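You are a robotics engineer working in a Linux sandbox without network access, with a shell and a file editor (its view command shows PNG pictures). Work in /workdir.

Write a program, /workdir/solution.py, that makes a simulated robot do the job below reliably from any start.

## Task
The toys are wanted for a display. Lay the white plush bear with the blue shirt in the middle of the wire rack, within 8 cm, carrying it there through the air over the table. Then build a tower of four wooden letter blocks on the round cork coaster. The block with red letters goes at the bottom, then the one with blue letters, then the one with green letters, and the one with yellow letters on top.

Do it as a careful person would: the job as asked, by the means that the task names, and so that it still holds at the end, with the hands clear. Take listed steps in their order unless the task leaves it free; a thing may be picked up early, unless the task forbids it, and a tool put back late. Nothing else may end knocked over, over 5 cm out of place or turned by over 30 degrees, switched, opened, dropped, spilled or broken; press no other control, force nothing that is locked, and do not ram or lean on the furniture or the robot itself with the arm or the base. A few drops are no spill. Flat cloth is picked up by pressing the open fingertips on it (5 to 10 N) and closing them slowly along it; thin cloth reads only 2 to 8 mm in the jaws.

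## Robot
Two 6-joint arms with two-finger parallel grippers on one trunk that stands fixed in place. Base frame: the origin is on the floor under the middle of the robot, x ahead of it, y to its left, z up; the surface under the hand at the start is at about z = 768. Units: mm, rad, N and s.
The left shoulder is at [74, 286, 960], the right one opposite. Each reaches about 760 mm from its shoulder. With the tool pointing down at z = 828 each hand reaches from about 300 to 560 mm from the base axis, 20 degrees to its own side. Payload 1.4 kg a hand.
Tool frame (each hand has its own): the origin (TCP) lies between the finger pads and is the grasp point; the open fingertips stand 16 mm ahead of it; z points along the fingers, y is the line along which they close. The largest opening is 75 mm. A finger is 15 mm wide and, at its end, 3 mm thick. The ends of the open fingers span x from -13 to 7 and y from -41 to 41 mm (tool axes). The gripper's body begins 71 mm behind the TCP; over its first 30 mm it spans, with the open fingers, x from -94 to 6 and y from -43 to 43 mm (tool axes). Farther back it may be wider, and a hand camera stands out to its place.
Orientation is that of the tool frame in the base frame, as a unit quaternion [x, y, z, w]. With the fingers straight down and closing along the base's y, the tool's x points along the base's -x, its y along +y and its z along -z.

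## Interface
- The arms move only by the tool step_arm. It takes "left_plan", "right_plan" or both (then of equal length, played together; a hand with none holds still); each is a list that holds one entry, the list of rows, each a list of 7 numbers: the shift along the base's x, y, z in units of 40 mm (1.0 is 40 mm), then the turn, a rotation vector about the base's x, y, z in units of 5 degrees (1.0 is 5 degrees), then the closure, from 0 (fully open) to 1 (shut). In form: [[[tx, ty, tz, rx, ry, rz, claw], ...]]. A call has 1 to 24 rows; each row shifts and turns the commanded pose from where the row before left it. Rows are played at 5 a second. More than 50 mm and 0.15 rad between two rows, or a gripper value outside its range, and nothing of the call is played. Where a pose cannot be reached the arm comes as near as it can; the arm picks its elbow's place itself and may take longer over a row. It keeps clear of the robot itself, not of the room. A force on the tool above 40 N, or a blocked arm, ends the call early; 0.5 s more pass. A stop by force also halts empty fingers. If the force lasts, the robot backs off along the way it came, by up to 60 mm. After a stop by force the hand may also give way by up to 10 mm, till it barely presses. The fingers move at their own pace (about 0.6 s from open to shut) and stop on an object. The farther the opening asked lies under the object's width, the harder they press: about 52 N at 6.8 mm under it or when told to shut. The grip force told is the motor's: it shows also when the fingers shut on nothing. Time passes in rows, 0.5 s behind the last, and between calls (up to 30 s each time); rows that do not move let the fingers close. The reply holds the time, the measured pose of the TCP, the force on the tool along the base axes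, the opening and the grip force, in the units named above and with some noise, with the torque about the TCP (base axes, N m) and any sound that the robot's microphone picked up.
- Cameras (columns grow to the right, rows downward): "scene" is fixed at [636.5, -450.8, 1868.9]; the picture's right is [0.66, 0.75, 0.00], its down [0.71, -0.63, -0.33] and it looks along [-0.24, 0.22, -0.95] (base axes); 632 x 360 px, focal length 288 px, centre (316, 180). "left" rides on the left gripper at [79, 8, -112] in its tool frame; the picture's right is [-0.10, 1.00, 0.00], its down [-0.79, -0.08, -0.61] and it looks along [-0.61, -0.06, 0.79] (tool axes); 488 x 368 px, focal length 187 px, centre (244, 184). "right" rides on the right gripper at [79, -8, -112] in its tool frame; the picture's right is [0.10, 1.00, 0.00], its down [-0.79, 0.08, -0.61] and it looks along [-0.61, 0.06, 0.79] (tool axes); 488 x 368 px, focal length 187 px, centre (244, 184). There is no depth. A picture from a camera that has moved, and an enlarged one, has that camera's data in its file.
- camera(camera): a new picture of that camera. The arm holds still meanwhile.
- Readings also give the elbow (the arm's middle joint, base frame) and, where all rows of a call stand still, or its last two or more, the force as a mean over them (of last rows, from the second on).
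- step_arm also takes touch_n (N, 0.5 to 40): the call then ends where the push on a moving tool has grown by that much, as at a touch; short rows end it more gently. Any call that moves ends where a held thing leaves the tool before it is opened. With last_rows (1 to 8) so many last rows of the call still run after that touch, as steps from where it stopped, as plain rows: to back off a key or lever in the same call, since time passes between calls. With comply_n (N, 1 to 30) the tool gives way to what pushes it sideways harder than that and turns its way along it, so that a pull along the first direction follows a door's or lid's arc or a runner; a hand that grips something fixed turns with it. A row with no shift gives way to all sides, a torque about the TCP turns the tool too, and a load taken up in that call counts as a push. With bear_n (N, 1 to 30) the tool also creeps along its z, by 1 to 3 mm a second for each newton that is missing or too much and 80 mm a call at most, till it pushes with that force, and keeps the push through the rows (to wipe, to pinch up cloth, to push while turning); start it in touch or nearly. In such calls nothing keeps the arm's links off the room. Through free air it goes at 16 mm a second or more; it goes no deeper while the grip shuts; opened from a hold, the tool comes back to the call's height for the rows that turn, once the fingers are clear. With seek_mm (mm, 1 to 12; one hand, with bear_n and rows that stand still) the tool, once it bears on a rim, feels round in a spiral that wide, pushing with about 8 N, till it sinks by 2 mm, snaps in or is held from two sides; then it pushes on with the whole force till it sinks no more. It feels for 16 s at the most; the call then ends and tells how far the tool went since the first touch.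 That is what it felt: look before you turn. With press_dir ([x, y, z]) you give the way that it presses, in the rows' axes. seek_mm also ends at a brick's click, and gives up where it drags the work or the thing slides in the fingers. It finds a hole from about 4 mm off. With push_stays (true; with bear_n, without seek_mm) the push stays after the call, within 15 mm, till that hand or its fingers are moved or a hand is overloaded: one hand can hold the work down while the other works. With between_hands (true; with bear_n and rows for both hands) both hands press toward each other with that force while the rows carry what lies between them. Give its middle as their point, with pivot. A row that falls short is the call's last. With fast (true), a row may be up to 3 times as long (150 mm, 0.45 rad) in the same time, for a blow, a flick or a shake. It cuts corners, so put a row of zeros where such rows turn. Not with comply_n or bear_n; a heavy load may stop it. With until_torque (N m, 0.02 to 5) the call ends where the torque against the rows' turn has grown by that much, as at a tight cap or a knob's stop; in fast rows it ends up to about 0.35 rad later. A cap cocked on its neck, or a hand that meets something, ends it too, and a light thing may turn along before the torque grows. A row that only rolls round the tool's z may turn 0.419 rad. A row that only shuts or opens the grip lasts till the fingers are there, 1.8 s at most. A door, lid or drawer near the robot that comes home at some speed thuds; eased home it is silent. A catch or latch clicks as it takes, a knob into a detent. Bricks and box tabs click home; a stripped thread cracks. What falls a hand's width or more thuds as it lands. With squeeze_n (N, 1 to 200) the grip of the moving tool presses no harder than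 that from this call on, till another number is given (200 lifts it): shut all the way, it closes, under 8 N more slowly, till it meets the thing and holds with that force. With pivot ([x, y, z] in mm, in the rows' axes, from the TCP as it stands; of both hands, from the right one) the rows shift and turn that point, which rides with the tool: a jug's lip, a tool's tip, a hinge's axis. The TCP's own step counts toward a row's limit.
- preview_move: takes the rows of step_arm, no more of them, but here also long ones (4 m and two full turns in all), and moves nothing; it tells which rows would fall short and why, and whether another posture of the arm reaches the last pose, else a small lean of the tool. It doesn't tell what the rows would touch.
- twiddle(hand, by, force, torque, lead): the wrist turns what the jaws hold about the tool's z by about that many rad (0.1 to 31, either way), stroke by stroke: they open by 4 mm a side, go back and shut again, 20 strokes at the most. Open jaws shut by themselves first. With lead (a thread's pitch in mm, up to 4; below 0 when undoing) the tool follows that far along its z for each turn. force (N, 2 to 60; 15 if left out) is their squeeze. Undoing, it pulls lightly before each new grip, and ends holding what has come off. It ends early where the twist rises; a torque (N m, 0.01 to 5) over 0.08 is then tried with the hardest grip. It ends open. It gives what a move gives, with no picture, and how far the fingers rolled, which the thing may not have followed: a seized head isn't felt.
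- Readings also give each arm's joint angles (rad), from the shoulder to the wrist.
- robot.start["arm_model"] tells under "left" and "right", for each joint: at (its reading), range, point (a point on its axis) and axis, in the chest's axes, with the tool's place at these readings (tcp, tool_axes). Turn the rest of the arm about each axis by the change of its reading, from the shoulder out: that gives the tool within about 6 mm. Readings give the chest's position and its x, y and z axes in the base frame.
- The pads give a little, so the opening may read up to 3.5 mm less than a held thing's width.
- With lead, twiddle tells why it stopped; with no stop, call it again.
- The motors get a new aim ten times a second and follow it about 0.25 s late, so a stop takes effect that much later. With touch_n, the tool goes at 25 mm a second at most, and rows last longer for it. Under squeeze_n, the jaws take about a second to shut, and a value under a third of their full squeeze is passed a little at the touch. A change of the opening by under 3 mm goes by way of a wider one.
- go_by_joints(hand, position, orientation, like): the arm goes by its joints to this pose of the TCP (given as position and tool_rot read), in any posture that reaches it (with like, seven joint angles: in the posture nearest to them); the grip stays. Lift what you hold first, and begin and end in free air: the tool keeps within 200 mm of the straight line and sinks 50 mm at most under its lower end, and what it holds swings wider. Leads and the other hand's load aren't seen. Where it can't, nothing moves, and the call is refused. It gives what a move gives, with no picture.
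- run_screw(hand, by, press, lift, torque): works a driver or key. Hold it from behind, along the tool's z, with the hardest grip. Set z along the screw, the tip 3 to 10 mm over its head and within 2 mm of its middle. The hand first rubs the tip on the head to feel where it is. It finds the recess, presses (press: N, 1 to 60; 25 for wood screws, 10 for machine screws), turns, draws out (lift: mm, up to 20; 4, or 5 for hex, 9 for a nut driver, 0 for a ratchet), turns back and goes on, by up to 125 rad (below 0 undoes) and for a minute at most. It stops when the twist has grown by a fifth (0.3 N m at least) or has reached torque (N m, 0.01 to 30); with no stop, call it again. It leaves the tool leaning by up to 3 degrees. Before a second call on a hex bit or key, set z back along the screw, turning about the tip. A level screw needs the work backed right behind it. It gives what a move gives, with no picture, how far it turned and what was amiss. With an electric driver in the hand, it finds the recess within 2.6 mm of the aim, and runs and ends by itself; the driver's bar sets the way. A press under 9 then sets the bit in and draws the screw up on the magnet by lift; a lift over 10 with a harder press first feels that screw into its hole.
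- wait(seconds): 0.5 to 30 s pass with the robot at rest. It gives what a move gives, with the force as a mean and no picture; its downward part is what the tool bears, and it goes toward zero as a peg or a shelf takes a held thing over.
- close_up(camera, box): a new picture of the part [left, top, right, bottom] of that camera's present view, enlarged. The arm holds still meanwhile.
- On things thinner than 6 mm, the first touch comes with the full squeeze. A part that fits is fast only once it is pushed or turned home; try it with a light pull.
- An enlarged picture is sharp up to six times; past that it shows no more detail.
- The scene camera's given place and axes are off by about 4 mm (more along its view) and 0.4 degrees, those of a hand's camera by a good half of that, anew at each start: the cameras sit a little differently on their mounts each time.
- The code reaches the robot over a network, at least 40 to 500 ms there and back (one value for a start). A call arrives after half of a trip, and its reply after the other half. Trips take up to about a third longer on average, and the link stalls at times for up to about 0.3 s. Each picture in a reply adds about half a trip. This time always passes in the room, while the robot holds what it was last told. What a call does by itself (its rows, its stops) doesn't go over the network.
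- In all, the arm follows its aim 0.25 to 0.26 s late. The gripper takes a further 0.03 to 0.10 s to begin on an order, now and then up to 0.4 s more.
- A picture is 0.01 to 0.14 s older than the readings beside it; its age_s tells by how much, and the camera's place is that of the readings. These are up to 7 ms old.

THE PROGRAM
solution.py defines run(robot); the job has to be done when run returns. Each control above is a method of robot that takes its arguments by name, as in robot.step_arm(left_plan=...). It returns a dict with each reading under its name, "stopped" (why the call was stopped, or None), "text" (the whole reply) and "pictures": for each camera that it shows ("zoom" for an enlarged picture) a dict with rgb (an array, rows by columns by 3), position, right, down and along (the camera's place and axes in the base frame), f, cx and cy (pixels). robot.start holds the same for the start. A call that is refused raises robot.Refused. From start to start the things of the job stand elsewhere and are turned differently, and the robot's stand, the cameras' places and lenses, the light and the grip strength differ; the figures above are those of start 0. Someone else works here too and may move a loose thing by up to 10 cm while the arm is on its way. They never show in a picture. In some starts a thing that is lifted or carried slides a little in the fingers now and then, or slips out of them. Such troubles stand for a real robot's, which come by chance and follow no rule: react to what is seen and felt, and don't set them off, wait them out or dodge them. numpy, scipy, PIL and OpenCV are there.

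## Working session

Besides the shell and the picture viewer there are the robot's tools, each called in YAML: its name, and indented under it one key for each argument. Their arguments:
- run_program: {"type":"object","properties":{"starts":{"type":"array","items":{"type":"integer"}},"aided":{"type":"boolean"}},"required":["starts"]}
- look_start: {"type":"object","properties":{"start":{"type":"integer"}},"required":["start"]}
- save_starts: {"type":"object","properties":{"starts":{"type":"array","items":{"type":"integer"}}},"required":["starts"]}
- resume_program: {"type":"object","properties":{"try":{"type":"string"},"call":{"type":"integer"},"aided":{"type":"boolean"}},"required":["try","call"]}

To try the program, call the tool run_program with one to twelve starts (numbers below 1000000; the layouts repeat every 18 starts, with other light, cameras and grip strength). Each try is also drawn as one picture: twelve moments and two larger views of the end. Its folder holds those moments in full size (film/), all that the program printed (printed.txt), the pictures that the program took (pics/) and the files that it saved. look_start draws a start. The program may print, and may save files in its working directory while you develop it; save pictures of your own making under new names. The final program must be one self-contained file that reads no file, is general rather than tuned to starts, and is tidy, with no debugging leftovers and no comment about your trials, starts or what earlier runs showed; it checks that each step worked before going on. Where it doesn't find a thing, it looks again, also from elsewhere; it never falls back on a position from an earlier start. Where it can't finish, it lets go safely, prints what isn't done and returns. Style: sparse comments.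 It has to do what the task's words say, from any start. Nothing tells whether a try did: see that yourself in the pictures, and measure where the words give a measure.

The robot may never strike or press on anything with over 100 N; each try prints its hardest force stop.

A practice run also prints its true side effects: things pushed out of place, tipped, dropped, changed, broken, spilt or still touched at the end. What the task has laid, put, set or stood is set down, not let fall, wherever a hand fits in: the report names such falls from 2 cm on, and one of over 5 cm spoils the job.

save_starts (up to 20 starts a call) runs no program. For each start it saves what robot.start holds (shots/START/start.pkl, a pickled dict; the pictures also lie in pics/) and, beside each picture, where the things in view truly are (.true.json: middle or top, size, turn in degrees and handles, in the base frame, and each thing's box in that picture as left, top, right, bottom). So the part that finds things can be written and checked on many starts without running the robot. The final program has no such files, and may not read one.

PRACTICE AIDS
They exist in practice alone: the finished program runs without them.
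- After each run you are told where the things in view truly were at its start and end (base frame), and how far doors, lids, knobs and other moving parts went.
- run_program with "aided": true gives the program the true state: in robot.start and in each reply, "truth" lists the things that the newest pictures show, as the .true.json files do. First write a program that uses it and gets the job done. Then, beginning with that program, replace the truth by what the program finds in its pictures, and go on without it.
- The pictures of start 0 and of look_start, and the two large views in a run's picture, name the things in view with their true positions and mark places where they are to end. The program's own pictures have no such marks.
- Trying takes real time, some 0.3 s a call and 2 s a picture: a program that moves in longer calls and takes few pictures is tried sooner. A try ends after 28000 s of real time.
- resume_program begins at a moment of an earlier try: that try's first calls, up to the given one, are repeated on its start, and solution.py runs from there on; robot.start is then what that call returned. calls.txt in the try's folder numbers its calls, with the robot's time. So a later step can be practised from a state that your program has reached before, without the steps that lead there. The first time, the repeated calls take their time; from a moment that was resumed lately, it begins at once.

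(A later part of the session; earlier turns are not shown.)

```bash
cd /workdir && ls && wc -l src/*.py && cat src/a_base.py src/b_vision.py
```

```text
dev
pics
runs
shots
solution.py
src
src_018
start0
tmp
  188 src/a_base.py
  330 src/b_vision.py
  309 src/c_robot.py
  516 src/d_job.py
 1343 total
"""Lay the plush bear in the wire rack, then stack four letter blocks on the coaster."""
import copy
from contextlib import suppress
from dataclasses import dataclass, field, replace

import cv2
import numpy as np
from scipy.ndimage import gaussian_filter1d, maximum_filter
from scipy.spatial.transform import Rotation

ORDER = ("red", "blue", "green", "yellow")
TABLE = 768.0
UP = np.array([0.0, 0.0, 1.0])
OPEN = 75.0
PLATE = (164.0, 400.0, 853.0)  # front, half width and top of the plate that the arms stand on

# Parts of the table to search, as (x0, y0, x1, y1).
FRONT, RIGHT_AND_FRONT, IN_REACH = (130, -420, 670, 400), (130, -900, 730, 400), (100, -950, 780, 950)

# Shapes of the things, in mm.
SIDE, HALF = 34.0, 17.0
PANEL, FRAME = 12.65, 13.6  # half widths on a block's face: the pale panel, the painted line round it
COASTER_R, COASTER_H = 50.0, 6.0
RACK_FLOOR, RACK_TOP, RACK_HALF = 10.0, 113.0, (160.0, 143.0)
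RACK_WIRES = ((-116, -32, 32, 116), (-97, -12, 12, 97))
NECK_Z = 30.0
# The lying bear as balls (x, y, z, radius) about its neck, with x toward its feet.
SHIRT = ((22, 0, 0, 27), (34, 0, 0, 26), (22, 30, -2, 16), (22, -30, -2, 16), (32, 46, -4, 14), (32, -46, -4, 14))
FUR = ((-36, 0, 6, 38), (54, 0, -6, 21), (74, 14, -8, 14), (74, -14, -8, 14))

# Weights on log(r, g, b) under which a block's paint is darker than its panel and its wood.
INK = {"red": (-0.8, 1, 0), "blue": (1, 0, -0.5), "green": (1, -0.7, 0), "yellow": (1.5, -2.5, 1)}
# The way in which log(r, g, b) changes from the panel to the paint.
PAINT = {"red": (-0.15, -0.68, -0.72), "blue": (-0.7, -0.63, -0.32),
         "green": (-0.64, -0.37, -0.67), "yellow": (-0.04, -0.13, -0.99)}


class Setback(Exception):
    """A step did not work out: look again and go on from what is there."""


# ---------------------------------------------------------------- geometry

def norm(v):
    return float(np.linalg.norm(v))


def rotv(v):
    return cv2.Rodrigues(np.asarray(v, float))[0]


def logr(R):
    return Rotation.from_matrix(R).as_rotvec()


def rotz(a):
    return rotv(a * UP)


def heading(v):
    return float(np.arctan2(v[1], v[0]))


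def wrap(a, period=2 * np.pi):
    return (a + period / 2) % period - period / 2


def at_height(p, z):
    return np.array([p[0], p[1], z], float)


def hand_rot(yaw, lean):
    """Fingers down and leaning toward yaw, closing across it."""
    return rotz(yaw) @ rotv([0, -lean, 0]) @ np.diag([-1.0, 1.0, -1.0])


def cube_frames(R):
    return R @ Rotation.create_group("O").as_matrix()


def squared(R, like):
    """The same cube's axes, named so that they lie nearest to the given ones."""
    options = cube_frames(R)
    return options[(options * like).sum((1, 2)).argmax()]


def grid(*axes):
    return np.stack(np.meshgrid(*axes, indexing="ij"), -1).reshape(-1, len(axes))


def around(p, r):
    return p[0] - r, p[1] - r, p[0] + r, p[1] + r


@dataclass(eq=False)
class Pose:
    """Where a thing, a tool or a camera is; for a thing also how well it was seen."""
    p: np.ndarray
    R: np.ndarray
    score: float = 0.0
    colour: str = None
    plain: np.ndarray = field(default_factory=lambda: -UP)  # the way a block's unpainted face looks, zero if unknown

    @property
    def yaw(self):
        return heading(self.R[:, 0])

    def apart(self, other):
        return norm((self.p - other.p)[:2])

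    def angle(self, other):
        return norm(logr(self.R @ other.R.T))

    def raised(self, by):
        return replace(self, p=self.p + by * UP)

    def turned(self, by):
        return replace(self, R=self.R @ rotz(by))

    def points(self, local):
        return self.p + np.asarray(local) @ self.R.T

    def place(self, local):
        return replace(local, p=self.points(local.p), R=self.R @ local.R)

    def local(self, other):
        return replace(other, p=(other.p - self.p) @ self.R, R=self.R.T @ other.R)

    def inverse(self):
        return Pose(-self.p @ self.R, self.R.T)


class View:
    """A picture with its camera."""

    def __init__(self, rgb, eye, f, centre):
        self.rgb, self.eye, self.f, self.centre = rgb, eye, f, centre
        self.log = np.log(rgb.astype(np.float32) + 20)
        self.size = np.array(rgb.shape[1::-1])
        self.hidden = np.zeros(rgb.shape[:2], np.uint8)

    @classmethod
    def of(cls, picture):
        axes = Rotation.from_matrix(np.column_stack([picture[k] for k in ("right", "down", "along")]))
        eye = Pose(np.array(picture["position"], float), axes.as_matrix())
        return cls(np.asarray(picture["rgb"]), eye, picture["f"], np.array([picture["cx"], picture["cy"]]) - 0.5)

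    def project(self, P):
        d = (P - self.eye.p) @ self.eye.R
        return self.centre + self.f * d[..., :2] / np.maximum(d[..., 2:], 1)

    def scale(self, p):
        return self.f / max((p - self.eye.p) @ self.eye.R[:, 2], 1)

    def shows(self, P, margin=0):
        uv = self.project(P)
        u, v = np.moveaxis(np.clip(uv, 0, self.size - 1).astype(int), -1, 0)
        return ((uv >= margin) & (uv <= self.size - 1 - margin)).all(-1) & (self.hidden[v, u] == 0)

    def hiding(self, shapes):
        """The same view with just what lies behind these convex shapes hidden."""
        view = copy.copy(self)
        view.hidden = np.zeros_like(self.hidden)
        for points in shapes:
            ahead = points[(points - self.eye.p) @ self.eye.R[:, 2] > 5]
            if len(ahead):
                cv2.fillConvexPoly(view.hidden, cv2.convexHull(self.project(ahead).astype(np.int32)), 1)
        return view

    def sample(self, img, P):
        uv = self.project(P).astype(np.float32)
        rows = uv.reshape(-1, uv.shape[-2], 2)
        out = cv2.remap(img, rows, None, cv2.INTER_LINEAR, borderMode=cv2.BORDER_REPLICATE)
        return out.reshape(uv.shape[:-1] + img.shape[2:])

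    def from_above(self, area, z, res):
        """The log picture laid on the level z over area (x0, y0, x1, y1), and the place of each pixel."""
        x, y = np.arange(area[0], area[2], res), np.arange(area[1], area[3], res)
        P = np.stack(np.broadcast_arrays(x[None, :], y[:, None], float(z)), -1)
        shrink = min(self.scale(P.mean((0, 1))) * res, 12)
        img = cv2.GaussianBlur(self.log, (0, 0), 0.35 * shrink) if shrink > 1.5 else self.log
        return self.sample(img, P), P

    def onto(self, p, z):
        """Where the line of sight through p meets the level z."""
        return self.eye.p + (p - self.eye.p) * (z - self.eye.p[2]) / (p[2] - self.eye.p[2])


# ---------------------------------------------------------------- seeing

def filtered(img, kernel):
    return cv2.filter2D(img.astype(np.float32), -1, kernel.astype(np.float32), borderType=cv2.BORDER_CONSTANT)


def blurred(img, sigma):
    return cv2.GaussianBlur(img, (0, 0), sigma)


def kernel_axes(reach, res, yaw=0.0):
    n = int(reach / res) + 1
    y, x = np.mgrid[-n:n + 1, -n:n + 1] * res
    return x * np.cos(yaw) + y * np.sin(yaw), y * np.cos(yaw) - x * np.sin(yaw)


def unit_sum(mask):
    return mask / mask.sum()


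def best_of(things):
    return max(filter(None, things), key=lambda thing: thing.score, default=None)


def best_pixel(score):
    return np.unravel_index(score.argmax(), score.shape)


def solve_pose(view, thing, prior, sigma, X, X_along, X_seen, weight, span):
    """Shift and turn a thing so that its edge points X fall on the edges seen at X_seen."""
    tangent = view.project(X_along) - view.project(X)
    normal = tangent[:, ::-1] * [-1, 1] / np.linalg.norm(tangent, axis=1)[:, None] / view.scale(thing.p)
    seen, local = view.project(X_seen), (X - thing.p) @ thing.R
    p, R, stiffness = thing.p, thing.R, np.repeat(sigma, 3) ** -2.0
    for i in range(5):
        Y = p + local @ R.T
        c = (Y - view.eye.p) @ view.eye.R
        error = ((seen - view.project(Y)) * normal).sum(1)
        G = (np.c_[normal, -(normal * c[:, :2]).sum(1) / c[:, 2]] * view.f / c[:, 2:]) @ view.eye.R.T
        J = np.c_[G, np.cross(Y - p, G)]
        w = weight / (1 + (error / max(span * 0.6 * 0.75 ** i, 0.2)) ** 2) ** 2 / (0.3 * span) ** 2
        pull = stiffness * np.r_[prior.p - p, logr(prior.R @ R.T)]
        step = np.linalg.solve(J.T @ (J * w[:, None]) + np.diag(stiffness), J.T @ (w * error) + pull)
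        p, R = p + step[:3], rotv(step[3:]) @ R
    return replace(thing, p=p, R=R), np.abs(error)


# For each of a cube's 24 painted lines: its face's normal, the way out from the face's middle, its own way.
LINES = np.array([(a * np.eye(3)[i], b * np.eye(3)[j], np.eye(3)[3 - i - j])
                  for i in range(3) for j in range(3) if i != j for a in (1, -1) for b in (1, -1)])


def painted_lines(view, cube, count=9):
    """Points on the lines that face the camera, with the ways out and along at each."""
    normal, out, along = (LINES @ cube.R.T).transpose(1, 0, 2)
    ray = view.eye.p - cube.p - HALF * normal
    facing = ((ray * normal).sum(1) > 0.2 * np.linalg.norm(ray, axis=1)) & (normal @ cube.plain < 0.7)
    normal, out, along = (np.repeat(v[facing], count, 0) for v in (normal, out, along))
    t = np.tile(np.linspace(-10, 10, count), facing.sum())[:, None]
    return cube.p + HALF * normal + FRAME * out + t * along, out, along


def in_sight(view, X, screens):
    """Which points are in the picture and not behind one of the screening cubes."""
    free = view.shows(X, 4)
    for cube in screens:
        start, ray = (view.eye.p - cube.p) @ cube.R, (X - view.eye.p) @ cube.R + 1e-9
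        a, b = (-HALF - 1 - start) / ray, (HALF + 1 - start) / ray
        enter, leave = np.minimum(a, b).max(-1), np.maximum(a, b).min(-1)
        free &= ~((enter < leave) & (enter < 0.98))
    return free


def paint_colour(view, cube, screens=()):
    X, out, _ = painted_lines(view, cube)
    free = in_sight(view, X, screens)
    if free.sum() < 6:
        return None
    paint = np.median((view.sample(view.log, X) - view.sample(view.log, X - 2.6 * out))[free], 0)
    likeness = {c: paint @ PAINT[c] / norm(PAINT[c]) / max(norm(paint), 1e-6) for c in ORDER}
    colour = max(likeness, key=likeness.get)
    return colour if likeness[colour] > 0.93 and norm(paint) > 0.15 else None


def fit_cube(view, guess, screens=(), sigma=(30, 0.2)):
    """Fit a block to its painted lines. The score is the share of them that it explains."""
    ink = view.log @ np.float32(INK[guess.colour])
    cube, step = guess, 0.1
    for span in (3.0, 2.2, 1.5, 0.8, 0.6):
        X, out, along = painted_lines(view, cube)
        free = in_sight(view, X, screens)
        if free.sum() < 18:
            return None
        X, out, along, n = X[free], out[free], along[free], round(span / step)
        across = X[:, None] + np.arange(-n - 25, n + 26)[:, None] * step * out[:, None]
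        profile = np.median([view.sample(ink, across + e * along[:, None]) for e in (-0.9, 0, 0.9)], 0)
        width = max(0.35 if span < 1 else 0.5, 0.5 / view.scale(cube.p))
        slope = gaussian_filter1d(profile, width / step, order=1, mode="nearest") / step
        line = np.sqrt(np.maximum(-slope[:, 15:16 + 2 * n], 0) * np.maximum(slope[:, 35:36 + 2 * n], 0))
        peak, strength = line.argmax(1), line.max(1)
        ok = (peak > 0) & (peak < 2 * n) & (strength > 0.03)
        if ok.sum() < 14:
            return None
        seen = X + (peak[:, None] - n) * step * out
        cube, error = solve_pose(view, cube, guess, sigma, X[ok], (X + along)[ok], seen[ok],
                                 np.minimum(strength[ok] / 0.2, 1), span)
    cube.score = (error < 0.3).sum() / len(X)
    frontal = (np.cross(out, along) @ (view.eye.p - cube.p)) ** 2
    sure = max(cube.score, frontal[ok] @ (error < 0.3) / frontal.sum() - 0.15) > 0.55
    return cube if sure and paint_colour(view, cube, screens) == guess.colour else None


def seek_cube(view, guess, shifts, turns, screens=(), leeway=np.pi):
    """Try a block at all these shifts and turns from the guess, and fit the likeliest."""
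    ink = blurred(view.log @ np.float32(INK[guess.colour]), 0.45 * view.scale(guess.p))
    tries = []
    for turn in turns:
        R = rotv(turn) @ guess.R
        X, out, _ = painted_lines(view, replace(guess, R=R), 3)
        if not len(X):
            continue
        for part in np.array_split(shifts, len(shifts) // 8000 + 1):
            P = X + part[:, None]
            line = view.sample(ink, P)
            depth = np.minimum(view.sample(ink, P - 2.4 * out), view.sample(ink, P + 2.2 * out) + 0.1) - line
            score = (np.clip(depth, -0.1, 0.3) * in_sight(view, P, screens)).sum(1)
            tries += [replace(guess, p=guess.p + part[i], R=R, score=score[i]) for i in np.argsort(-score)[:4]]
    best = None
    for start in sorted(tries, key=lambda t: -t.score)[:6]:
        cube = fit_cube(view, start, screens)
        if cube and cube.angle(guess) < leeway:
            best = best_of([best, cube])
            if best.score > 0.93:
                break
    return best


def seek_standing(view, guess, reach, screens=(), leeway=0.35):
    """Find a block within reach (mm) and leeway (rad) of the guess."""
    ray = (guess.p - view.eye.p) / norm(guess.p - view.eye.p)
    a = np.cross(ray, view.eye.R[:, 0])
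    a /= norm(a)
    steps = np.arange(-reach, reach + 1, 1.6)
    shifts = grid(steps, steps, (-9, 0, 9)) @ np.array([a, np.cross(ray, a), ray])
    return seek_cube(view, guess, shifts, np.outer((-0.3, 0, 0.3), leeway * UP), screens, leeway)


def plain_way(view, cube):
    """The way a block's plain face looks, if that face or the letter opposite it is in the view."""
    ink = blurred(view.log @ np.float32(INK[cube.colour]), 0.6 * view.scale(cube.p))
    square = grid(*[np.linspace(-10, 10, 21)] * 2)
    for R in sorted(cube_frames(cube.R), key=lambda R: -R[2, 2]):
        middle = cube.p + HALF * R[:, 2]
        if R[:, 2] @ (view.eye.p - middle) > 0.3 * norm(view.eye.p - middle):
            face = view.sample(ink, middle + square @ R[:, :2].T).reshape(21, 21)
            if face.std() < 0.05:
                return R[:, 2]
            if (face - np.rot90(face)).std() > 0.7 * face.std():
                return -R[:, 2]
    return np.zeros(3)


def seek_tumbled(view, guess, reach, screens):
    """Find a block that may lie on any of its faces."""
    fits = [seek_standing(view, replace(guess, plain=way), reach, screens) for way in (*guess.R.T, *-guess.R.T)]
    best = max(filter(None, fits), key=lambda fit: fit.score ** 2 * len(painted_lines(view, fit)[0]), default=None)
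    return best and replace(best, plain=plain_way(view, best))


def find_squares(view, area, plain_too):
    """Places that look like the top of a block: a pale square in a darker rim or, fainter, a plain face."""
    res = 1.25
    log, P = view.from_above(area, TABLE + SIDE, res)
    pale = log.min(2)
    best, yaws = np.zeros(pale.shape, np.float32), np.zeros(pale.shape)
    for yaw in np.radians(np.arange(0, 90, 5)):
        sides = []
        for way in (yaw, yaw + np.pi / 2):
            u, v = kernel_axes(12, res, way)
            inner, rim = (unit_sum((abs(v) < 10.5) * np.exp(-((u - r) / 1.1) ** 2)) for r in (-1.25, 1.25))
            edge, out = filtered(pale, inner - rim), rotz(way)[:2, 0] / res
            sides += [(edge, out), (-edge, -out)]
        for half, gain in [(12.2, 1), (13.3, 1), (14.5, 1)] + [(16, 1.7)] * plain_too:
            score = gain * np.min([cv2.warpAffine(edge, np.c_[np.eye(2), -half * out], pale.shape[::-1])
                                   for edge, out in sides], 0)
            yaws[score > best] = yaw
            best = np.maximum(best, score)
    best[~view.shows(P, 10)] = 0
    peaks = np.nonzero((best == maximum_filter(best, 21)) & (best > 0.16))
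    found = [Pose(p, rotz(yaw), s) for p, yaw, s in zip(P[peaks], yaws[peaks], best[peaks])]
    return sorted(found, key=lambda t: -t.score)[:6]


def identify(view, block, colours):
    """The best fit of a block of any of these colours to a guessed one."""
    fits = [fit_cube(view, replace(block, colour=colour), sigma=(40, 0.1)) for colour in colours]
    return best_of(fit for fit in fits if fit and abs(fit.p[2] - block.p[2]) < 60)


def find_coaster(view, area):
    res = 1.0
    log, P = view.from_above(area, TABLE + COASTER_H, res)
    grey = log.mean(2)
    grain = np.abs(blurred(grey, 0.8) - blurred(grey, 2.5))
    grain = cv2.medianBlur(np.clip(grain * 2000, 0, 255).astype(np.uint8), 9) / 2000
    warm = blurred(log[..., 0] - log[..., 2], 2) > 0.2
    cork = (np.clip((grain - 0.008) / 0.012, 0, 1) * warm * view.shows(P))[::2, ::2]
    r = np.hypot(*kernel_axes(COASTER_R + 16, 2 * res))
    score = filtered(cork, unit_sum((r > 22) & (r < COASTER_R - 2)) - unit_sum((r > COASTER_R + 4) & (r < COASTER_R + 16)))
    i = best_pixel(score)
    return Pose(P[::2, ::2][i], np.eye(3), score[i]) if score[i] > 0.3 else None


def fit_coaster(view, guess, screens=()):
    """Fit the rim, where the cork's grain ends."""
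    grey = view.log.mean(2)
    coaster, step = guess, 0.4
    angles = np.linspace(0, 2 * np.pi, 60, endpoint=False)[:, None] + np.linspace(-0.1, 0.1, 15)
    for span in (8.0, 5.0, 3.0, 2.0):
        out = np.stack([np.cos(angles), np.sin(angles), 0 * angles], -1) @ coaster.R.T
        X = coaster.p + COASTER_R * out
        X -= COASTER_H * coaster.R[:, 2] * (((view.eye.p - X) * out).sum(-1, keepdims=True) > 0)
        n = round(span / step)
        arcs = view.sample(grey, X[:, :, None] + np.arange(-n - 10, n + 11)[:, None] * step * out[:, :, None])
        grain = np.log(np.abs(np.diff(arcs, axis=1)).mean(1) + 0.008)
        edge = -gaussian_filter1d(grain, 1.2 / step, order=1, mode="nearest")[:, 10:-10] / step
        X, out, peak = X[:, 7], out[:, 7], edge.argmax(1)
        free = in_sight(view, X, screens)
        ok = (peak > 0) & (peak < 2 * n) & (edge.max(1) > 0.12) & free
        if ok.sum() < 16:
            return None
        seen = X + (peak[:, None] - n) * step * out
        coaster, error = solve_pose(view, coaster, guess, (20, 0.03), X[ok], (X + np.cross(UP, out))[ok], seen[ok],
                                    np.ones(ok.sum()), span)
    coaster.score = (error < 1).sum() / max(free.sum(), 30)
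    return coaster if coaster.score > 0.45 else None


def seek_coaster(view, guess, reach, screens=()):
    fit = fit_coaster(view, guess, screens)
    if reach > 8 and (not fit or fit.score < 0.8):
        starts = [replace(guess, p=guess.p + 11 * rotz(a)[:, 0]) for a in np.arange(6) * np.pi / 3]
        fit = best_of([fit] + [fit_coaster(view, start, screens) for start in starts])
    return fit


def rack_matches(view, area, yaws):
    """For each yaw, how well the eight wires of the rack's floor fit at each place."""
    res = 2.0
    log, P = view.from_above(area, TABLE + RACK_FLOOR, res)
    wire = sum(np.abs(c - cv2.medianBlur(c, 5)) + np.abs(c - blurred(c, 3))
               for c in (log.mean(2), log[..., 2] - log[..., 0]))
    wire = np.minimum(wire / 0.25, 1) * view.shows(P, 3)
    for yaw in yaws:
        u, v = kernel_axes(200, res, yaw)
        sets = []
        for across, along, wires, length in ((u, v, RACK_WIRES[0], 135), (v, u, RACK_WIRES[1], 150)):
            off = np.min([abs(across - w) for w in wires], 0) + 99 * (abs(along) > length)
            sets.append(filtered(wire, unit_sum(off < 3) - unit_sum((off > 7) & (off < 13))))
        yield rotz(yaw), P, np.minimum(*sets)


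def find_rack(view, area):
    best = best_of(Pose(P[best_pixel(score)], R, score.max())
                   for R, P, score in rack_matches(view, area, np.radians(np.arange(0, 180, 2))))
    return best if best.score > 0.13 else None


def rack_moved(view, area, rack):
    """Whether the wires, as far as they are in sight, fit far better elsewhere than where they were."""
    here = anywhere = 0
    for _, P, score in rack_matches(view, area, rack.yaw + np.linspace(-0.1, 0.1, 7)):
        here = max(here, score[np.linalg.norm(P - rack.p, axis=2) < 20].max())
        anywhere = max(anywhere, score.max())
    return anywhere > 0.08 and here < 0.65 * anywhere


def is_shirt(log):
    return log[..., 0] - log[..., 2] < -0.45


def is_grey(log):
    return abs(log[..., 0] - log[..., 2]) < 0.35


def is_fur(log):
    return is_grey(log) & (log.min(-1) > np.log(70)) & (log.max(-1) < np.log(255))


def distance_to(balls, eye, rays):
    """How far each ray runs till it meets one of the balls."""
    to, radius = np.array(balls)[:, :3] - eye, np.array(balls)[:, 3]
    along = rays @ to.T
    inside = radius ** 2 - (to ** 2).sum(1) + along ** 2
    return np.where(inside > 0, along - np.sqrt(np.abs(inside)), np.inf).min(-1)


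def find_bear(view, area, floor=TABLE):
    """Match the bear's shirt and fur, as they look from the camera."""
    res = 2.0
    log, P = view.from_above(area, floor + NECK_Z, res)
    shown = view.shows(P)
    blue, white = cv2.medianBlur((is_shirt(log) & shown).astype(np.uint8), 3), is_fur(log) & shown
    best = None
    for yaw in np.radians(np.arange(0, 360, 6)):
        u, v = kernel_axes(130, res, yaw)
        eye = (view.eye.p - P.mean((0, 1))) @ rotz(yaw)
        rays = np.dstack([u, v, 0 * u]) - eye
        rays /= np.linalg.norm(rays, axis=2, keepdims=True)
        to_shirt, to_fur = distance_to(SHIRT, eye, rays), distance_to(FUR, eye, rays)
        shirt, fur = to_shirt < to_fur, to_fur < to_shirt
        beside = maximum_filter(shirt | fur, 9) & ~maximum_filter(shirt | fur, 3)
        dressed = filtered(blue, unit_sum(shirt) - unit_sum(fur) - 0.5 * unit_sum(beside))
        furry = filtered(white, unit_sum(fur) - 0.5 * unit_sum(beside))
        score = dressed + furry - 9 * (dressed < 0.35)
        i = best_pixel(score)
        if best is None or score[i] > best.score:
            best = Pose(P[i], rotz(yaw), score[i])
    return best if best.score > 0.9 else None


def shows_head(view, bear):
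    """Whether the bear's head is where it would be."""
    *centre, radius = FUR[0]
    disc = grid(*[np.linspace(-radius, radius, 20)] * 2)
    disc = bear.points(centre) + disc[np.hypot(*disc.T) < 0.85 * radius] @ view.eye.R[:, :2].T
    shown = view.shows(disc)
    return (is_grey(view.sample(view.log, disc)) & shown).sum() > 0.78 * shown.sum()
```

```bash
cd /workdir && cat src/c_robot.py
```

```text
# ---------------------------------------------------------------- room for the hand

def box_points(x, y, z, step):
    return grid(*(np.linspace(a, b, int((b - a) / step) + 2) for a, b in (x, y, z)))


def hand_parts(width):
    """Points on the two fingers, the gripper's body, the wrist and the camera, in the tool frame."""
    finger = np.array([(x, width / 2 + outer * np.interp(z, (-65, 16), (35, 3)), z)
                       for z in np.linspace(-65, 16, 11)
                       for x in np.linspace(np.interp(z, (-65, -55, -35, 16), (-100, -80, -55, -13)), 7, 5)
                       for outer in (0, 1)])
    return [finger, finger * [1, -1, 1], box_points((-100, 7), (-62, 62), (-100, -65), 20),
            box_points((-85, 0), (-40, 40), (-240, -100), 30), box_points((0, 105), (-24, 24), (-138, -104), 18)]


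@dataclass
class Post:
    """An obstacle: a rounded rectangle that reaches from the table up to p."""
    p: np.ndarray
    yaw: float
    half: tuple
    radius: float = 0.0

    def beside(self, P):
        q = np.abs((P - self.p) @ rotz(self.yaw))[:, :2] - self.half
        return np.linalg.norm(np.maximum(q, 0), axis=1) + np.minimum(q.max(1), 0) - self.radius


def block_posts(block):
    return [Post(block.p + HALF * UP, block.yaw, (HALF, HALF))]


def coaster_posts(coaster):
    return [Post(coaster.p, 0, (0, 0), COASTER_R)]


def bear_posts(bear):
    return [Post(bear.points([-36, 0, 42]), bear.yaw, (0, 10), 40),
            Post(bear.points([45, 0, 28]), bear.yaw, (25, 35), 25)]


def rack_posts(rack):
    u, v = RACK_HALF
    return [Post(at_height(rack.points([x, y, 0]), TABLE + RACK_TOP), rack.yaw, half, 6)
            for x, y, half in ((u, 0, (0, 100)), (-u, 0, (0, 100)), (0, v, (120, 0)), (0, -v, (120, 0)))]


def body_posts(shoulder):
    return [Post(PLATE[2] * UP, 0, PLATE[:2]), Post(at_height(shoulder, 1012), 0, (0, 0), 70)]


def clearance(P, posts):
    return min((np.maximum(post.beside(P), P[:, 2] - post.p[2]).min() for post in posts), default=np.inf)


def lift_needed(P, posts, margin):
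    ground = np.full(len(P), TABLE)
    for post in posts:
        near = post.beside(P) < margin
        ground[near] = np.maximum(ground[near], post.p[2])
    return (ground + margin - P[:, 2]).max()


# ---------------------------------------------------------------- cameras and arms

class Camera:
    def __init__(self, robot, name):
        self.robot, self.name = robot, name
        self.whole = View.of(robot.start["pictures"][name])

    def crop(self, corner, zoom):
        size = self.whole.size / zoom
        corner = np.clip(corner, 0, self.whole.size - size)
        box = np.r_[corner, np.minimum(corner + size, self.whole.size)].tolist()
        return View.of(self.robot.close_up(camera=self.name, box=box)["pictures"]["zoom"])

    def look(self, p, radius):
        zoom = np.clip(self.whole.size[1] / (2 * radius * self.whole.scale(p)), 1, 6)
        return self.crop(self.whole.project(p) - self.whole.size / zoom / 2, zoom)

    def scan(self, area, detail=1.1):
        """One view of the area with so many pixels a mm, pieced together from close-ups."""
        whole = self.whole
        P = box_points(area[::2], area[1::2], (TABLE, TABLE + 60), 20)
        P = P[whole.shows(P)]
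        if not len(P):
            return None
        uv = whole.project(P)
        zoom = np.clip(detail / whole.scale(P.mean(0)), 1, 6)
        low, high, tile = uv.min(0), uv.max(0) + 1, whole.size / zoom
        centre, size = (whole.centre - low) * zoom, ((high - low) * zoom).astype(int) + 1
        sheet = np.full((size[1], size[0], 4), 90, np.uint8)
        counts = np.ceil((high - low) / (tile - 1)).astype(int)
        for corner in grid(*map(np.linspace, low, np.maximum(high - tile, low), counts)):
            if ((uv >= corner) & (uv <= corner + tile)).all(1).sum() > min(12, len(P) // 20):
                part = self.crop(corner, zoom)
                k = whole.f * zoom / part.f
                cv2.warpAffine(np.dstack([part.rgb, part.hidden]), np.c_[k * np.eye(2), centre - k * part.centre],
                               tuple(size.tolist()), sheet, cv2.INTER_NEAREST, cv2.BORDER_TRANSPARENT)
        view = View(sheet[..., :3], self.whole.eye, whole.f * zoom, centre)
        view.hidden = np.ascontiguousarray(sheet[..., 3])
        return view


class HandCamera(Camera):
    def __init__(self, arm):
        super().__init__(arm.robot, arm.side)
        self.arm, self.mount = arm, arm.reading.local(self.whole.eye)

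    def follow(self):
        self.whole.eye = self.arm.pose.place(self.mount)

    def crop(self, corner, zoom):
        view = super().crop(corner, zoom)
        self.arm.reading = view.eye.place(self.mount.inverse())
        self.follow()
        view.eye = self.whole.eye
        return self.masked(view)

    def masked(self, view, hand=True):
        """The view without what the robot itself hides."""
        plate = box_points((0, PLATE[0] + 2), (-PLATE[1], PLATE[1]), (PLATE[2],) * 2, 20) + self.arm.shift
        parts = [self.arm.pose.points(part) for part in hand_parts(self.arm.width)[:3] if hand]
        return view.hiding([plate] + parts)

    def sight_line(self, tool, p):
        return np.linspace(tool.points(self.mount.p), p, 20)


class Chain:
    """An arm's kinematics."""

    def __init__(self, start, side):
        model, chest = start["arm_model"][side], Pose(np.array(start["chest position"]), np.array(start["chest axes"]).T)
        joints = [i for i, axis in enumerate(model["axis"]) if norm(axis) > 0.5]
        self.home, limits, points, axes = (np.array(model[k])[joints] for k in ("at", "range", "point", "axis"))
        self.low, self.high = limits[:, 0] + 0.1, limits[:, 1] - 0.1
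        self.points, self.axes = chest.points(points), axes @ chest.R.T / np.linalg.norm(axes, axis=1)[:, None]
        self.tool = chest.place(Pose(np.array(model["tcp"]), Rotation.from_matrix(np.transpose(model["tool_axes"])).as_matrix()))

    def azimuth(self, p):
        return heading(p - self.points[0])

    def forward(self, q):
        R, t, points, axes = np.eye(3), np.zeros(3), [], []
        for point, axis, angle in zip(self.points, self.axes, q - self.home):
            points.append(R @ point + t)
            axes.append(R @ axis)
            turn = rotv(axes[-1] * angle)
            R, t = turn @ R, turn @ (t - points[-1]) + points[-1]
        return Pose(t, R).place(self.tool), np.array(points), np.array(axes)

    def inverse(self, pose):
        """The joint angles for a pose, or None where it is out of reach."""
        swing = self.azimuth(pose.p) - self.azimuth(self.tool.p)
        q = self.home.copy()
        q[0] += swing * self.axes[0, 2]
        q[-1] = wrap(q[-1] + (pose.yaw - self.tool.yaw - swing) * np.sign(self.axes[-1, 2]))
        for _ in range(25):
            q = np.clip(q, self.low, self.high)
            tool, points, axes = self.forward(q)
            error = np.r_[pose.p - tool.p, 200 * logr(pose.R @ tool.R.T)]
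            if norm(error) < 0.3:
                return q
            J = np.r_[np.cross(axes, tool.p - points).T, 200 * axes.T]
            step = np.linalg.solve(J.T @ J + 200 * np.eye(6), J.T @ error)
            q = q + step * min(1, 0.5 / np.abs(step).max())
        return None


@dataclass
class Load:
    """What a hand carries: its size about the grip, where the tool took it up, a block's pose in the tool."""
    radius: float
    depth: float
    home: Pose
    block: Pose = None


class Arm:
    """An arm whose readings are put right, by shift and twist, from what its camera sees."""

    def __init__(self, robot, side):
        self.robot, self.side, self.sign = robot, side, 1 if side == "left" else -1
        self.chain = Chain(robot.start, side)
        self.body = body_posts(self.chain.points[0])
        self.shift, self.twist = np.zeros(3), np.eye(3)
        self.read(robot.start)
        self.aim, self.claw, self.load = self.reading, 0.0, None
        self.camera = HandCamera(self)

    def read(self, reply):
        self.reading = Pose(np.array(reply[f"{self.side}_position"]),
                            Rotation.from_quat(reply[f"{self.side}_tool_rot"]).as_matrix())
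        self.width = reply[f"{self.side}_grip_width"]

    def as_true(self, pose):
        return Pose(pose.p + self.shift, pose.R @ self.twist)

    def as_read(self, pose):
        return Pose(pose.p - self.shift, pose.R @ self.twist.T)

    @property
    def pose(self):
        return self.as_true(self.reading)

    def true_up(self, seen, known):
        pose = known.place(seen.local(self.pose))
        self.shift, self.twist = pose.p - self.reading.p, self.reading.R.T @ pose.R
        self.camera.follow()

    def reaches(self, pose):
        return self.chain.inverse(self.as_read(pose)) is not None

    def stretch(self, pose):
        """How near to straight the elbow is at this pose, from 0 to 1; infinite out of reach."""
        q = self.chain.inverse(self.as_read(pose))
        if q is None:
            return np.inf
        shoulder, elbow, wrist = self.chain.forward(q)[1][1:4]
        return norm(wrist - shoulder) / (norm(elbow - shoulder) + norm(wrist - elbow))

    def room(self, pose, hand, posts):
        return min(clearance(pose.points(hand), posts), clearance(self.as_read(pose).points(hand), self.body))

    def within_reach(self, pose):
        """The pose, leaning away from the shoulder as far as it takes to reach it."""
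        axis = rotz(self.chain.azimuth(pose.p))[:, 1]
        for lean in np.arange(0, 0.8, 0.06):
            leaning = Pose(pose.p, rotv(-lean * axis) @ pose.R)
            if self.reaches(leaning):
                return leaning
        raise Setback(f"a place is out of the {self.side} arm's reach")

    def play(self, poses, step, touch=None):
        """Aim at these poses in turn. Tells whether a touch ended the move."""
        aims, rows = [self.aim], []
        for pose in map(self.as_read, poses):
            last = aims[-1]
            shift, turn = pose.p - last.p, logr(pose.R @ last.R.T)
            n = int(max(norm(shift) / step, norm(turn) / 0.13)) + 1
            aims += [Pose(last.p + t * shift, rotv(t * turn) @ last.R) for t in np.arange(1, n + 1) / n]
            rows += [np.r_[shift / n / 40, np.degrees(turn) / n / 5, self.claw].tolist()] * n
        options = {"touch_n": touch} if touch else {}
        for i in range(0, len(rows), 24):
            reply = self.robot.step_arm(**{f"{self.side}_plan": [rows[i:i + 24]]}, **options)
            self.read(reply)
            self.camera.follow()
            self.aim, stopped = aims[i:i + 25][-1], reply["stopped"]
            if not stopped and "out of reach" in reply["text"]:
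                stopped = f"the {self.side} arm fell short"
            touched = bool(touch and stopped and "as was asked" in stopped)
            if touched:
                nearest = min(aims, key=lambda aim: norm(aim.p - self.reading.p))
                self.aim = replace(nearest, p=at_height(nearest.p, self.reading.p[2]))
            elif stopped:
                self.aim = self.reading
            if self.load and self.width < 2:
                self.load = None
                raise Setback("the load slipped out")
            if touched:
                return True
            if stopped:
                raise Setback(stopped)
        return False

    def grip(self, width):
        self.claw = 1 - width / OPEN
        if width:
            self.load = None
        self.play([self.as_true(self.aim)] * (2 if width else 4), 1)

    def approach(self, pose, step=10, touch=None):
        """Move by what is missing to the pose, so that the joints' lag drops out."""
        now, aim = self.pose, self.as_true(self.aim)
        return self.play([Pose(aim.p + pose.p - now.p, pose.R @ now.R.T @ aim.R)], step, touch)

    def outline(self, pose):
        P = pose.points(np.vstack(hand_parts(self.width)))
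        if self.load:
            r = self.load.radius
            base = box_points((-r, r), (-r, r), (-self.load.depth, 0), 16)
            P = np.r_[P, pose.p + base[np.hypot(base[:, 0], base[:, 1]) <= r + 8]]
        return P

    def travel(self, goal, posts, margin=30, lowest=TABLE):
        """Go to the goal, or as far above it as the obstacles ask, rising over what is in the way."""
        start, goal = self.as_true(self.aim), self.within_reach(goal)
        ends = [self.chain.inverse(self.as_read(pose)) for pose in (start, goal)]
        n = int(max(start.apart(goal) / 25, start.angle(goal) / 0.1)) + 2
        if ends[0] is None:
            ends[0] = self.chain.inverse(self.as_read(self.within_reach(start)))
        path = [self.as_true(self.chain.forward(q)[0]) for q in np.linspace(*ends, n)]
        lifts = [max(lift_needed(self.outline(pose), posts + self.body, margin), 0) for pose in path]
        z = np.array([max(pose.p[2] + lift, lowest) for pose, lift in zip(path, lifts)])
        ridge = np.minimum(np.maximum.accumulate(z), np.maximum.accumulate(z[::-1])[::-1])
        path = [pose.raised(h - pose.p[2]) for pose, h in zip(path, maximum_filter(ridge, 3))]
        rise = [start.raised(h) for h in np.arange(25, path[0].p[2] - start.p[2], 25)]
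        path = rise + path[:1] + path + [path[-1], path[-1].raised(z[-1] - path[-1].p[2])]
        self.play([self.within_reach(pose) for pose in path], 45)

    def park(self, posts):
        spot = self.chain.points[0] + [10, 220 * self.sign, 0]
        goal = Pose(at_height(spot, TABLE + 232), hand_rot(self.chain.azimuth(spot), 0.09))
        if norm(self.pose.p - goal.p) > 60:
            self.travel(goal, posts, lowest=TABLE + 170)
```

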